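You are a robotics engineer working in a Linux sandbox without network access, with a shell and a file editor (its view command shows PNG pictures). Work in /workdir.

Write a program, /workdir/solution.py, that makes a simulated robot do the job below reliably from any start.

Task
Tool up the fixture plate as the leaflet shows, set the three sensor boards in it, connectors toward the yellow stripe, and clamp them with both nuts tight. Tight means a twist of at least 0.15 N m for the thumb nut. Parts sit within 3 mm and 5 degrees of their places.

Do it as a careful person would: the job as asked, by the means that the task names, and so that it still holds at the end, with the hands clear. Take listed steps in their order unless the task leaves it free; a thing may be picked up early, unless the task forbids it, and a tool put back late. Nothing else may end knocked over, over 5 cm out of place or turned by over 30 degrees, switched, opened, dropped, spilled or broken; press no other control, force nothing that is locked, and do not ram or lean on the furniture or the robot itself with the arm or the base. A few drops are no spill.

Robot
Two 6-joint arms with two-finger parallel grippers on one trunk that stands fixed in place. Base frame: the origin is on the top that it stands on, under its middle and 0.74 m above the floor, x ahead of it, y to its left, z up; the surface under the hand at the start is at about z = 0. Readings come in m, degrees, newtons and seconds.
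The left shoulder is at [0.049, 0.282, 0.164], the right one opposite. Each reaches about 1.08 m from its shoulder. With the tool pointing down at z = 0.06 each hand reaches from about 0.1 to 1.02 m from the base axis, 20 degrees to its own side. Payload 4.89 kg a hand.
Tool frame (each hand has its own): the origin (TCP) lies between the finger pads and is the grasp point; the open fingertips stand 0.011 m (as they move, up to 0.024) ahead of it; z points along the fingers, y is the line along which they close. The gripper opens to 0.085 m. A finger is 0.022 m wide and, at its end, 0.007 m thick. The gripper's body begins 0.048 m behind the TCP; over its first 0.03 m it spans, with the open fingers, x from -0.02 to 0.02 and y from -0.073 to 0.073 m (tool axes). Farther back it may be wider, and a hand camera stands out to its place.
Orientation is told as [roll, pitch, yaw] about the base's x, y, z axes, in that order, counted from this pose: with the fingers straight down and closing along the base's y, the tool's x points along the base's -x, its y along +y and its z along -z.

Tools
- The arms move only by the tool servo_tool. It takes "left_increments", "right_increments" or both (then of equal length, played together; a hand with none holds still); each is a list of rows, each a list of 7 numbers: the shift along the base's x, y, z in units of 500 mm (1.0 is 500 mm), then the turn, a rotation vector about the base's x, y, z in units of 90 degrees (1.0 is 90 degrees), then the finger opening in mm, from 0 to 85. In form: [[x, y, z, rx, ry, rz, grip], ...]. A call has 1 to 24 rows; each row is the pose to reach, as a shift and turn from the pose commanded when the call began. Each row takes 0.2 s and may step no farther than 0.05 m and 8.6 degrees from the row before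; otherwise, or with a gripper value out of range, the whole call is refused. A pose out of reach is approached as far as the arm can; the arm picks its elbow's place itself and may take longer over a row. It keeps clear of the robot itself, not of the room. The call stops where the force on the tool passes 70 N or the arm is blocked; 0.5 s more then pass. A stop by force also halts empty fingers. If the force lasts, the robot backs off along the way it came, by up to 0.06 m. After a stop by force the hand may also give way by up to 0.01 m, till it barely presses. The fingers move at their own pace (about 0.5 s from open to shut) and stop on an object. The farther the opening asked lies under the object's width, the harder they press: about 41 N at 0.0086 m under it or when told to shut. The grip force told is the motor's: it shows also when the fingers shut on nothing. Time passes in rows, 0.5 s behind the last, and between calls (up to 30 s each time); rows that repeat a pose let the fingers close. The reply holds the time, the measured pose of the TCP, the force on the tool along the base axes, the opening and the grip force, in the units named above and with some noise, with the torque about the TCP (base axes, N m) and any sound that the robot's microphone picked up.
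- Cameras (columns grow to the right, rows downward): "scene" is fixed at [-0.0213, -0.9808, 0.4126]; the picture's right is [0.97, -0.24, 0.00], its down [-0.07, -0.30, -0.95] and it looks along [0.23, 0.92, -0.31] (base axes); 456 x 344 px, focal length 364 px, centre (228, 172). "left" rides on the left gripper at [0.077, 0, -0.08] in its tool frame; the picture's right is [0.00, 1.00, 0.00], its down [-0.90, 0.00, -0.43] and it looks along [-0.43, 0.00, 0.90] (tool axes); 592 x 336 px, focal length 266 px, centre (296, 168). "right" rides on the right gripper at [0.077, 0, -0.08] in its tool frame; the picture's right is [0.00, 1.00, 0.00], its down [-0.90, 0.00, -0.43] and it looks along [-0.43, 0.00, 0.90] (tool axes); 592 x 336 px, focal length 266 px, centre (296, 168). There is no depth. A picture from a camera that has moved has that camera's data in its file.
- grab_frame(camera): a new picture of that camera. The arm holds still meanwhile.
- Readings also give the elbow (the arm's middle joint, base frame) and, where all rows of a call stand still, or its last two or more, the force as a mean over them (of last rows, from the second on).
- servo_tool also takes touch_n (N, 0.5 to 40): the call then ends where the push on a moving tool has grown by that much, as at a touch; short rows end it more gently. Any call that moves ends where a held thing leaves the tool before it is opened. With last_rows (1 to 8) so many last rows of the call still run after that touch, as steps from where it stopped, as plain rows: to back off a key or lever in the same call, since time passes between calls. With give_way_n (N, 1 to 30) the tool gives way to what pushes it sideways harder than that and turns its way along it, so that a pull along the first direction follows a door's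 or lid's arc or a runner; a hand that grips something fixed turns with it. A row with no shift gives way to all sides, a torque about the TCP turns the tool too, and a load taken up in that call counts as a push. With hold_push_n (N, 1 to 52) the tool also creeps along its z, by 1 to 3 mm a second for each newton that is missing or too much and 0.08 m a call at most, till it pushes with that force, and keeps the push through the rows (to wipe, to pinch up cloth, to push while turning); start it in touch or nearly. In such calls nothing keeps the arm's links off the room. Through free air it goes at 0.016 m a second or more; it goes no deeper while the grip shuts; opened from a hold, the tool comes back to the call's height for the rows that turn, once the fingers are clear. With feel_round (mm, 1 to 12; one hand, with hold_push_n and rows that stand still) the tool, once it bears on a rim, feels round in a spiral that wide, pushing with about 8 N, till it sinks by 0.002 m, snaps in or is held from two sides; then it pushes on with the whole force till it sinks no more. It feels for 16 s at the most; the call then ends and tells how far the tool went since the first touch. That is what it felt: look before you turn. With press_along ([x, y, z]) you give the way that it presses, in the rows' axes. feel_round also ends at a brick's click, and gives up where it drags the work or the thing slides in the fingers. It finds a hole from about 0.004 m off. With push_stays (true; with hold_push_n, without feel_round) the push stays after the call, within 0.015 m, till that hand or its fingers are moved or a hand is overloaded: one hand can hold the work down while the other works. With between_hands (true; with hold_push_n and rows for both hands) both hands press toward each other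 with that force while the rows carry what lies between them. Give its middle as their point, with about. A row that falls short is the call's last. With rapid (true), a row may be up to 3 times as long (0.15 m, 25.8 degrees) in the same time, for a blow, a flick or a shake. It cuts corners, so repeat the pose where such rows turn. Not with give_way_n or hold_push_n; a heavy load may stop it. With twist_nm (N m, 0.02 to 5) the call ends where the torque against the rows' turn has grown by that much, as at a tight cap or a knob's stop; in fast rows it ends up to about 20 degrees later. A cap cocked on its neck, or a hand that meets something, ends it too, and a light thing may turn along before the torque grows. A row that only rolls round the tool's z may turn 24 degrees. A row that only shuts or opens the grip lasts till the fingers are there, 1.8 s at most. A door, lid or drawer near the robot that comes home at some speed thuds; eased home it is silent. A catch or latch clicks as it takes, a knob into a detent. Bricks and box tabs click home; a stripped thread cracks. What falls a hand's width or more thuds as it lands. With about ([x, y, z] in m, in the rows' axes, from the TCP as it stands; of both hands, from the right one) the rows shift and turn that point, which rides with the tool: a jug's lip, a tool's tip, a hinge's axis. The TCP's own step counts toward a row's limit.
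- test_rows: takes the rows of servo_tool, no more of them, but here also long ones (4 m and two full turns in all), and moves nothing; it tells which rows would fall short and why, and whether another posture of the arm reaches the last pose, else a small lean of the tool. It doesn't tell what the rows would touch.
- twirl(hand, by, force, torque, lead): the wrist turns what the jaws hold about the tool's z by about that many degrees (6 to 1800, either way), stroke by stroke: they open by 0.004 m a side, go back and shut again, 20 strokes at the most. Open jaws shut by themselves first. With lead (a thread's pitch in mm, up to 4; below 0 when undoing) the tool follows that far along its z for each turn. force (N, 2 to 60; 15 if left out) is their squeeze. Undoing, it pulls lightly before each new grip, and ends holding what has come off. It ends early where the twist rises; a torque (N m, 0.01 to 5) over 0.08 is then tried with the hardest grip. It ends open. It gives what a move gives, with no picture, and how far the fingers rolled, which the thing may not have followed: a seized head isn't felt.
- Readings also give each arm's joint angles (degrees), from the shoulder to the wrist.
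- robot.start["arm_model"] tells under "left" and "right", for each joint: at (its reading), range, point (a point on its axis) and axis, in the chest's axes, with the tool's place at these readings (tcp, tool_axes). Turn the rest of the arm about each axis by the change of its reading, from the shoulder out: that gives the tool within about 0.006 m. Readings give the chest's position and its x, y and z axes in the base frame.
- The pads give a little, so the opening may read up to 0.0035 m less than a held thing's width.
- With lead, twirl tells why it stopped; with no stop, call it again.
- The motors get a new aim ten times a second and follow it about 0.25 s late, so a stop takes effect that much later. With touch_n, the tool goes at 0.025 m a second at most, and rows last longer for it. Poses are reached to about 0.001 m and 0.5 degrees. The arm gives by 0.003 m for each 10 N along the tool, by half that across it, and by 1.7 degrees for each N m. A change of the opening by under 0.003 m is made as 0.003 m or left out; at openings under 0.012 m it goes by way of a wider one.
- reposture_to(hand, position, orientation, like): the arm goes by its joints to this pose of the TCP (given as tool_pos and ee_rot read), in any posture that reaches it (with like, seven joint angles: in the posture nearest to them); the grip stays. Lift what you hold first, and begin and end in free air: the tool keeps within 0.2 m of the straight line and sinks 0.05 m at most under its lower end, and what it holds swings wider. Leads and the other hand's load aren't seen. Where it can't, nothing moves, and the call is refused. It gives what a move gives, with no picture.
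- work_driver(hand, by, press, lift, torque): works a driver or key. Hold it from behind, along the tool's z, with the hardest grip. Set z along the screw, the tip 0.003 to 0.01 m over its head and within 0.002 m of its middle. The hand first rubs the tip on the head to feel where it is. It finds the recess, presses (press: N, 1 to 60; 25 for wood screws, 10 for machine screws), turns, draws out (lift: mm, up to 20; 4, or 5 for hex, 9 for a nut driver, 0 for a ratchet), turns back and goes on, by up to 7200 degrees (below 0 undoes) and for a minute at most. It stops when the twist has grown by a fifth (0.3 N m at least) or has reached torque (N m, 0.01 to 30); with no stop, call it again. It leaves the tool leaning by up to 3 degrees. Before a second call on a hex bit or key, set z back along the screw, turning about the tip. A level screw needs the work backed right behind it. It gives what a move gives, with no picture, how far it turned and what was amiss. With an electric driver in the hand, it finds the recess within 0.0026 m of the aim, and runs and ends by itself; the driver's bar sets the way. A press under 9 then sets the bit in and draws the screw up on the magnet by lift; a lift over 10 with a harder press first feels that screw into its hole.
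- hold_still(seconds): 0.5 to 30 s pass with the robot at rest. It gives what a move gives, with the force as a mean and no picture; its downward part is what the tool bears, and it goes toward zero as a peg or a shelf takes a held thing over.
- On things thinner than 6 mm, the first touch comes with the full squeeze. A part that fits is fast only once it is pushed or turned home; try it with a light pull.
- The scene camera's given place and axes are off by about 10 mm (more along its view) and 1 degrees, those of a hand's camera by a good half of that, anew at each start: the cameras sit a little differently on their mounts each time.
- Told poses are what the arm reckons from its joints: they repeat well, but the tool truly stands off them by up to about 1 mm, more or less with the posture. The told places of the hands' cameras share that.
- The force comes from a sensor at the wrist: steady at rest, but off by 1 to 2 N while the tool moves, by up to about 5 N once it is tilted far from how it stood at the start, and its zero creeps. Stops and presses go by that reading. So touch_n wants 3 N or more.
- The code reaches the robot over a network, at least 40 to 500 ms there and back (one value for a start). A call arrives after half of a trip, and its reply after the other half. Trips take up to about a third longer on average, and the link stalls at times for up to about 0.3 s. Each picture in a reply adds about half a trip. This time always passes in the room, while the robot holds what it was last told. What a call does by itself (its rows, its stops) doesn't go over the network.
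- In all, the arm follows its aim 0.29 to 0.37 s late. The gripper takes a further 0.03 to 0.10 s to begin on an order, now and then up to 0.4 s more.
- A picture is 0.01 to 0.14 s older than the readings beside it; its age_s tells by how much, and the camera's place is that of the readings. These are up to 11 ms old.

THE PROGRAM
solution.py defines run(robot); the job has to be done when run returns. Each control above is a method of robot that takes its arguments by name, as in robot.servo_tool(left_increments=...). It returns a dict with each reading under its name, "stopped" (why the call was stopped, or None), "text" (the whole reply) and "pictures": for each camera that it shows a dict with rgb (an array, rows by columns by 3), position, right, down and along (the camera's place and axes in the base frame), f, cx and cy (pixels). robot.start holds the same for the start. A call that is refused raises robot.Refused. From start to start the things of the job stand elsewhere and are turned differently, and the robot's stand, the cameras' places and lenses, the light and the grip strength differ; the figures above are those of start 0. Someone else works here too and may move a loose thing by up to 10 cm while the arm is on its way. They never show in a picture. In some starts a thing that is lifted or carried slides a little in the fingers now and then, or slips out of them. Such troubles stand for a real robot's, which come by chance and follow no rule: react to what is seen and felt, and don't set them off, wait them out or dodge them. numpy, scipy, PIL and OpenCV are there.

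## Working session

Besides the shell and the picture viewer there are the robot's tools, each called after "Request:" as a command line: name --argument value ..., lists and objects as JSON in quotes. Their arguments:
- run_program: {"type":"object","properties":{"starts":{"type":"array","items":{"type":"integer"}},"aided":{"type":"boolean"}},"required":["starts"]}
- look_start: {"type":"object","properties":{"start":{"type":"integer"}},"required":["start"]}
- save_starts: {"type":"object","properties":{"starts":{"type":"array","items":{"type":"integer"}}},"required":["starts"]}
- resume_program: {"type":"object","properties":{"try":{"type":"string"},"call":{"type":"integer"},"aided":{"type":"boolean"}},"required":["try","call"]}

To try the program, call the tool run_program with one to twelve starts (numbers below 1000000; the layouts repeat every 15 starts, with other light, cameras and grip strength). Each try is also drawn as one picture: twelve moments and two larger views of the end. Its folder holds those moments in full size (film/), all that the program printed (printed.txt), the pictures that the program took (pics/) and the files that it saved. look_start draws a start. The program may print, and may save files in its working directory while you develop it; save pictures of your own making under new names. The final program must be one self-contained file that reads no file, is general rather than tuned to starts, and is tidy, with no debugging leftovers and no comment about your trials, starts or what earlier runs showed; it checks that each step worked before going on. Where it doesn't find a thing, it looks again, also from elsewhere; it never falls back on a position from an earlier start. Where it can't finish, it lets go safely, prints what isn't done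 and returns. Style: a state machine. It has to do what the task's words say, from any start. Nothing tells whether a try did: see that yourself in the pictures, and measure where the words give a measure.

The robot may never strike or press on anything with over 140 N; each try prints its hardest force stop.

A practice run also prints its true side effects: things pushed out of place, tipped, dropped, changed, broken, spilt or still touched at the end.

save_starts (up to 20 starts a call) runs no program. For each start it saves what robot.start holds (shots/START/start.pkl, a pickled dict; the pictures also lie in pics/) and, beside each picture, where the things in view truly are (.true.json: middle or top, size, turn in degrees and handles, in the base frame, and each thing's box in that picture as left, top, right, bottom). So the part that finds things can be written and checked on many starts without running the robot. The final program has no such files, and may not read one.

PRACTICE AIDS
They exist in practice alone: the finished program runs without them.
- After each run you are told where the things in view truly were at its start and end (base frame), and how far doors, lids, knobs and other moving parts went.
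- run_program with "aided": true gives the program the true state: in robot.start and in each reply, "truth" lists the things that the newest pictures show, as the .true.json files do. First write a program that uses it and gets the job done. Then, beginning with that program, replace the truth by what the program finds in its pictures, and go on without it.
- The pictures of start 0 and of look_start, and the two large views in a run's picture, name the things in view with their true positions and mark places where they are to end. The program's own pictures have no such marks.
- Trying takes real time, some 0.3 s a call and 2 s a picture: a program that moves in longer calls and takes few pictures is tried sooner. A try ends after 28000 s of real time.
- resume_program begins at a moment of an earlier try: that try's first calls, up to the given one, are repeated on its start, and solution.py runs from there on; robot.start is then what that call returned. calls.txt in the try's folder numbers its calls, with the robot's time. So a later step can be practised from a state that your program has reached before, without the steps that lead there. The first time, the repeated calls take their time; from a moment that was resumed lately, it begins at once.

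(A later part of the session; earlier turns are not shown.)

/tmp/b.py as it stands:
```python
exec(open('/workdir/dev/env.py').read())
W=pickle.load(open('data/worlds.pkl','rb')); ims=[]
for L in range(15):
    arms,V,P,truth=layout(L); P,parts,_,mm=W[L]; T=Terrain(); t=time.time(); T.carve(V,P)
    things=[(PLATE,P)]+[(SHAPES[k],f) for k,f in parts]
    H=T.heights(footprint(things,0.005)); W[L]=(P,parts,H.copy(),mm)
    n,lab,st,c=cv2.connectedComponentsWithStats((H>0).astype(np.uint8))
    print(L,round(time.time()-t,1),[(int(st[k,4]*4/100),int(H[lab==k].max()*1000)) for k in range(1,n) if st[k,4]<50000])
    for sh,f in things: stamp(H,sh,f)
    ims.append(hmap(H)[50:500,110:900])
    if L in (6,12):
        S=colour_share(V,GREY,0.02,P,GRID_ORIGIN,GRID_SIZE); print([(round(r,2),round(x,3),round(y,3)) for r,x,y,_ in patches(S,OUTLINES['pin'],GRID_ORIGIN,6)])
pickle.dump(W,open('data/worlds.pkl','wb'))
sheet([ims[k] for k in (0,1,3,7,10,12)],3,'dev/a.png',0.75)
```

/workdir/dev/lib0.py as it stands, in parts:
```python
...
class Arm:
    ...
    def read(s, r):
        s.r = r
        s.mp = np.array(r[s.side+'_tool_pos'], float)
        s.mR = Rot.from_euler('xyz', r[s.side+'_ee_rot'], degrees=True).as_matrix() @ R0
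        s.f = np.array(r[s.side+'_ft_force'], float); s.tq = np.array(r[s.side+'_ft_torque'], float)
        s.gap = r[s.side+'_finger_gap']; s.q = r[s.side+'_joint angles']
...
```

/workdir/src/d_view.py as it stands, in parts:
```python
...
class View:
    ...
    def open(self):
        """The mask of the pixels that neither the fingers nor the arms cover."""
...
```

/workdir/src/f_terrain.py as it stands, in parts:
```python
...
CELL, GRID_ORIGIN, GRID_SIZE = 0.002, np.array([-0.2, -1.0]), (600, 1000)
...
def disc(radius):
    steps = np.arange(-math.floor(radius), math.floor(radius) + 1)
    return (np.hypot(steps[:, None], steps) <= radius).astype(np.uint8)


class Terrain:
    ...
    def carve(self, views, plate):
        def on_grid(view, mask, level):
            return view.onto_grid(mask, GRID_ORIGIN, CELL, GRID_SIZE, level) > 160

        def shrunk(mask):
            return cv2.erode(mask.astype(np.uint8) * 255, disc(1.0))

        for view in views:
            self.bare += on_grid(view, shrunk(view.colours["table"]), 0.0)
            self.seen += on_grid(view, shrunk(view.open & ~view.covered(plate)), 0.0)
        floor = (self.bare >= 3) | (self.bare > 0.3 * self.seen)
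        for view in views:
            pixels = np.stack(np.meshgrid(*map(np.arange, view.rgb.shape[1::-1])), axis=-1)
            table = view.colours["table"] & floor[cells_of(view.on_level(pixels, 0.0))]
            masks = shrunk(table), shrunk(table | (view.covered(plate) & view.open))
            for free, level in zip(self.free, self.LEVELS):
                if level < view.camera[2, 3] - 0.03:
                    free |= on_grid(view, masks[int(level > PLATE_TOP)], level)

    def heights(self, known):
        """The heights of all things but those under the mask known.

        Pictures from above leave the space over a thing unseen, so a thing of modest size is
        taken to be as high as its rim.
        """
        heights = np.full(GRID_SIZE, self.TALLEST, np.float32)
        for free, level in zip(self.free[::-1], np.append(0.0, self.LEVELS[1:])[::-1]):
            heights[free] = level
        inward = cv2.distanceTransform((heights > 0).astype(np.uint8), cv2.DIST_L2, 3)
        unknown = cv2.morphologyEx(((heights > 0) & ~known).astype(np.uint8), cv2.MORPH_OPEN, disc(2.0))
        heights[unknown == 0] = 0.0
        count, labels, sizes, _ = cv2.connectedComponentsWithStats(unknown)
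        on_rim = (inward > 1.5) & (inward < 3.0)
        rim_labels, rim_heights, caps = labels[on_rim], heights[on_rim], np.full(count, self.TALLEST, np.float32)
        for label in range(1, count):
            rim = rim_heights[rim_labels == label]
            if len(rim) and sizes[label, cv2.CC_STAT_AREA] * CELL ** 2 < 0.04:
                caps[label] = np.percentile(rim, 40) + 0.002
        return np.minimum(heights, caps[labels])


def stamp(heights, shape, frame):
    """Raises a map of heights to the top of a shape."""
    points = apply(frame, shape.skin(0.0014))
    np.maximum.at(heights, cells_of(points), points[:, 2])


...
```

```bash
cd /workdir
python3 - <<'E'
s=open('src/f_terrain.py').read()
old=s[s.index("        count, labels, sizes, _"):s.index("def stamp(")]
new='''        count, labels, sizes, _ = cv2.connectedComponentsWithStats(unknown)
        beside_known = set(labels[cv2.dilate(known.astype(np.uint8), disc(2.0)) > 0])
        for label, (left, top, width, length, area) in list(enumerate(sizes))[1:]:
            box = np.s_[top:top + length, left:left + width]
            own, depth = labels[box] == label, inward[box]
            if area * CELL ** 2 < 0.0015 and label in beside_known:
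                heights[box][own] = 0.0
            elif area * CELL ** 2 < 0.04:
                rim = heights[box][own & (np.abs(depth - min(7.0, depth[own].max())) < 1.0)]
                heights[box][own] = np.percentile(rim if len(rim) else heights[box][own], 35) + 0.003
        return heights


'''
s=s.replace(old,new)
s=s.replace("        floor = (self.bare >= 3) | (self.bare > 0.3 * self.seen)\n","        floor = self.floor()\n")
s=s.replace("    def heights(self, known):","""    def floor(self):
        return (self.bare >= 3) | (self.bare > 0.3 * self.seen)

    def heights(self, known):""")
open('src/f_terrain.py','w').write(s)
E
python3 /tmp/b.py | sed 's/np.float64//g' | head -8; sed -n 35,75p dev/x5.py; tail -32 runs/017_start0/printed.txt
```

```text
0 2.2 [(176, 46), (63, 46), (357, 53), (317, 78)]
1 1.9 [(157, 37), (66, 46), (356, 46), (339, 53), (1, 10)]
2 1.9 [(187, 37), (68, 46), (356, 46), (329, 63)]
3 1.8 [(127, 63), (68, 53), (176, 46), (349, 37), (849, 290), (310, 78)]
4 1.9 [(150, 37), (68, 46), (356, 46), (332, 63)]
5 1.8 [(0, 10), (68, 46), (179, 37), (351, 46), (343, 63)]
6 1.8 [(151, 31), (66, 37), (351, 53), (311, 78)]
[(0.92, (0.19), (-0.172)), (0.87, (0.288), (-0.308)), (0.85, (0.436), (-0.396)), (0.68, (0.66), (0.802)), (0.65, (0.658), (-0.472)), (0.65, (-0.194), (-0.652))]
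def trial(a,T,offs,depth,force=10):
    for dx,dy,dw in offs:
        U=pose((dx*MM,dy*MM,0))@T; U[:3,:3]=turn('z',dw)[:3,:3]@U[:3,:3]
        a.move(raised(U,depth+0.003)); n=precise(a,raised(U,depth+0.003),3); e=err(a,T)
        a.move(raised(a.tool,-depth-0.008),stride=0.002,touch_n=force)
        print('  ',dx,dy,dw,'before',e[[0,1,5]],'after',err(a,T)[[0,1,2,5]],a.force,a.stopped is not None,a.gap)
        if (dx,dy,dw)!=offs[-1]: a.move(raised(a.tool,T[2,3]+depth+0.003-a.tool[2,3]))
ARM_MODEL={'left': {'at': [4.71, -4.78, 0.0, 94.63, 89.56, 89.92, 4.85], 'range': [[-170.0, 170.0], [-95.0, 112.0], [0.0, 0.0], [2.0, 164.0], [-66.0, 273.0], [-170.0, 170.0], [-175.0, 175.0]], 'point': [[0.06, 0.42, 0.0], [0.0487, 0.2825, 0.0], [0.0487, 0.2825, 0.0], [0.0242, 0.4159, 0.4236], [0.4148, 0.3838, 0.4245], [0.4044, 0.2572, 0.4245], [0.5035, 0.2489, 0.324]], 'axis': [[0.0, 0.0, -1.0], [0.082, 0.9966, 0.0], [0.0, 0.0, 0.0], [0.082, 0.9966, 0.0], [-0.082, -0.9966, 0.0], [0.9966, -0.082, -0.0052], [0.0053, 0.001, 1.0]], 'slides': [False, False, False, False, False, False, False], 'tcp': [0.5028, 0.2487, 0.182], 'tool_axes': [[-1.0, -0.0026, 0.0053], [-0.0026, 1.0, -0.001], [-0.0053, -0.001, -1.0]]}, 'right': {'at': [15.18, 5.75, 0.0, 81.28, 87.04, 90.0, 15.18], 'range': [[-170.0, 170.0], [-95.0, 112.0], [0.0, 0.0], [2.0, 164.0], [-66.0, 273.0], [-170.0, 170.0], [-175.0, 175.0]], 'point': [[0.06, -0.42, 0.0], [0.0239, -0.2868, 0.0], [0.0239, -0.2868, 0.0], [0.0993, -0.4021, 0.4229], [0.4771, -0.2996, 0.4432], [0.4439, -0.177, 0.4432], [0.5404, -0.1508, 0.3432]], 'axis': [[0.0, 0.0, 1.0], [-0.2618, 0.9651, 0.0], [0.0, 0.0, 0.0], [-0.2618, 0.9651, 0.0], [0.2618, -0.9651, 0.0], [-0.9651, -0.2618, -0.0002], [0.0002, 0.0001, -1.0]], 'slides': [False, False, False, False, False, False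, False], 'tcp': [0.5404, -0.1508, 0.2012], 'tool_axes': [[-1.0, 0.0001, -0.0002], [0.0001, 1.0, 0.0001], [0.0002, 0.0001, -1.0]]}}
_setup=setup
def setup(robot):
    if 'arm_model' not in robot.start:
        print('resumed',list(robot.start)); robot.start=dict(robot.start); robot.start['arm_model']=ARM_MODEL
    if 'left' not in robot.start['pictures']:
        robot.start['pictures']={s:robot.grab_frame(camera=s)['pictures'][s] for s in('left','right')}
    return _setup(robot)
def run(robot):
    L,R=setup(robot); rng=np.random.default_rng(0); out=[]
    for a in (L,R): a.move(hand_pose((a.tool[0,3]-0.05,a.tool[1,3],0.4))); park(a)
    def sample(a,other,centre,rmax,n):
        k=a.kinematics; done=0
        while done<n:
            r=rng.uniform(0.06,rmax); b=rng.uniform(-math.pi,math.pi); p=np.array([centre[0]+r*math.cos(b),centre[1]+r*math.sin(b),rng.choice([0.03,0.03,rng.uniform(0.03,0.3)])])
            if p[0]<-0.05: continue
            T=hand_pose(p,rng.uniform(-180,180),rng.choice([0,rng.uniform(-25,55)]))
            q=k.joints(T)
            if q is None: continue
            t=np.r_[np.linspace(0,0.7,8)[1:],np.linspace(0.7,1,18)[1:]]
            Q=a.angles+(q-a.angles)*t[:,None]
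            try: rep=robot._r.test_rows(**a.rows(k.tools(Q)))
            except robot.Refused as e: print(e); continue
            out.append((a.side,Q,other.angles,rep['text'])); done+=1
    sample(R,L,(0.06,-0.42),0.36,260)
    sample(R,L,(0.0,0.0),0.25,120)
    for q1 in (-60,-130):
        k=R.kinematics; q=np.array([q1,-10,95,85,90,0.]); R.follow(list(k.tools(R.angles+(q-R.angles)*np.linspace(0,1,30)[1:,None])))
        sample(L,R,(0.06,-0.42),0.36,70)
    pickle.dump(out,open('lim.pkl','wb'))
    for o in out[:4]: print(o[3])
nut at (346.7 -381.7 -0.0 | yaw 0.00 tilt 0.00) 0.75
 gap 0.0252 41.5 [ 0.2 -0.9  0.1] None
 held (-0.4 -0.4 33.6 | yaw 179.26 tilt 179.90) seen (-1.2 -0.1 33.8 | yaw 161.03 tilt 179.93) 0.43 [-0.03 -0.01  0.68] [-0.4 -0.2 -0.4]
nut gap 0.0252
   1 0 0 before [ 0.47 -0.05  0.22] after [0.47 1.15 5.93 0.22] [0.7 2.5 0.3] True 0.0252
   -1 0 0 before [-1.43  0.05 -0.08] after [-0.53  0.95  6.63 -0.08] [1.2 2.  0.4] True 0.0252
   0 1 0 before [ 0.17  0.85 -0.08] after [-0.13  0.95  6.63 -0.08] [-0.6 -1.4  0.2] True 0.0252
   0 -1 0 before [ 0.17 -1.35 -0.08] after [-0.23  0.75  7.03  0.01] [-1.6  3.2  0.8] True 0.0252
   2 0 0 before [ 2.17 -0.15 -0.18] after [ 2.17  0.25  8.03 -0.18] [ 0.2 -1.5  0.5] True 0.0252
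   -2 0 0 before [-2.23 -0.75  0.21] after [-2.03 -0.65  8.13  0.12] [ 0.1 -1.1  0.8] True 0.0252
   0 2 0 before [0.17 2.25 0.12] after [-0.13  1.15  7.33  0.12] [ 0.  -1.4  1. ] True 0.0252
   0 -2 0 before [-0.13 -2.45  0.12] after [ 0.47 -2.05  8.43  0.12] [ 0.5 -0.9  0.8] True 0.0252
   3 0 0 before [ 2.57 -0.05  0.12] after [2.97 0.05 8.13 0.12] [-0.4 -1.3  0.4] True 0.0252
   0 0 0 before [ 0.27 -0.85 -0.38] after [-0.03  0.85  8.03 -0.29] [-3.1  4.3 -3.1] True 0.0252
{'stopped': None, 'time_s': 990.4, 'right_tool_pos': [0.305, -0.177, 0.112], 'right_ee_rot': [0.1, 0.4, 0.6], 'right_ft_force': [0.2, -1.5, -0.2], 'right_mean force': [0.34, -1.52, -0.28], 'right_ft_torque': [0.22, 0.03, 0.01], 'right_finger_gap': 0.038, 'right_grasp_force': 0.0, 'right_joint angles': [21.7, -14.3, 0.0, 138.6, 124.1, 89.8, 21.1], 'right_elbow': [-0.0401, -0.452, 0.576], 'fingers rolled': 720.0, 'strokes': 6}
[1.27 1.05 5.23 0.03 0.39 0.02]
[{'name': 'thumb nut', 'centre': [0.305, -0.177, 0.087], 'size': [0.026, 0.026, 0.02], 'yaw': -104.0, 'tilt': 0, 'foot_top_z': [0.077, 0.097]}, {'name': 'thumb nut', 'centre': [0.408, -0.064, 0.01], 'size': [0.026, 0.026, 0.02], 'yaw': 159.0, 'tilt': 0, 'foot_top_z': [0.0, 0.02]}]
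{'stopped': None, 'time_s': 1043.2, 'right_tool_pos': [0.305, -0.1773, 0.1095], 'right_ee_rot': [0.9, 0.7, 1.3], 'right_ft_force': [-0.2, -1.8, 0.0], 'right_mean force': [-0.13, -1.66, -0.09], 'right_ft_torque': [0.27, -0.02, 0.01], 'right_finger_gap': 0.0384, 'right_grasp_force': 0.0, 'right_joint angles': [21.1, -14.2, 0.0, 139.0, 124.4, 88.9, 19.8], 'right_elbow': [-0.0399, -0.4509, 0.5759], 'fingers rolled': 720.0, 'strokes': 6}
[1.27 0.75 2.73 0.82 0.7  0.71]
[{'name': 'thumb nut', 'centre': [0.305, -0.177, 0.085], 'size': [0.026, 0.026, 0.02], 'yaw': -104.0, 'tilt': 0, 'foot_top_z': [0.075, 0.095]}]
{'stopped': 'the twist at the wrist rose to the torque asked for', 'time_s': 1105.1, 'right_tool_pos': [0.3051, -0.1773, 0.1078], 'right_ee_rot': [1.0, 0.5, 29.7], 'right_ft_force': [-0.3, -1.3, -0.9], 'right_mean force': [-0.21, -1.11, -0.83], 'right_ft_torque': [0.18, -0.04, 0.01], 'right_finger_gap': 0.0384, 'right_grasp_force': 0.1, 'right_joint angles': [21.2, -13.8, 0.0, 139.0, 124.5, 89.1, -8.5], 'right_elbow': [-0.0371, -0.4499, 0.577], 'fingers rolled': 741.0, 'strokes': 7}
[ 1.37  0.75  1.03  0.78  0.72 29.11]
[{'name': 'thumb nut', 'centre': [0.305, -0.177, 0.083], 'size': [0.026, 0.026, 0.02], 'yaw': -135.0, 'tilt': 0, 'foot_top_z': [0.073, 0.093]}, {'name': 'thumb nut', 'centre': [0.408, -0.064, 0.01], 'size': [0.026, 0.026, 0.02], 'yaw': 159.0, 'tilt': 0, 'foot_top_z': [0.0, 0.02]}]
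{'stopped': 'the twist at the wrist rose to the torque asked for', 'time_s': 1117.5, 'right_tool_pos': [0.3052, -0.1772, 0.1079], 'right_ee_rot': [0.7, 0.5, 26.9], 'right_ft_force': [0.0, -1.0, -0.1], 'right_mean force': [-0.01, -0.94, -0.07], 'right_ft_torque': [0.13, 0.02, 0.01], 'right_finger_gap': 0.0384, 'right_grasp_force': 0.1, 'right_joint angles': [21.4, -13.8, 0.0, 138.9, 124.6, 89.3, -5.5], 'right_elbow': [-0.0371, -0.4499, 0.577], 'fingers rolled': 0.0, 'strokes': 2}
[ 1.47  0.85  1.13  0.5   0.63 26.31]
[{'name': 'thumb nut', 'centre': [0.305, -0.177, 0.083], 'size': [0.026, 0.026, 0.02], 'yaw': -139.0, 'tilt': 0, 'foot_top_z': [0.073, 0.093]}, {'name': 'thumb nut', 'centre': [0.408, -0.064, 0.01], 'size': [0.026, 0.026, 0.02], 'yaw': 159.0, 'tilt': 0, 'foot_top_z': [0.0, 0.02]}]
```

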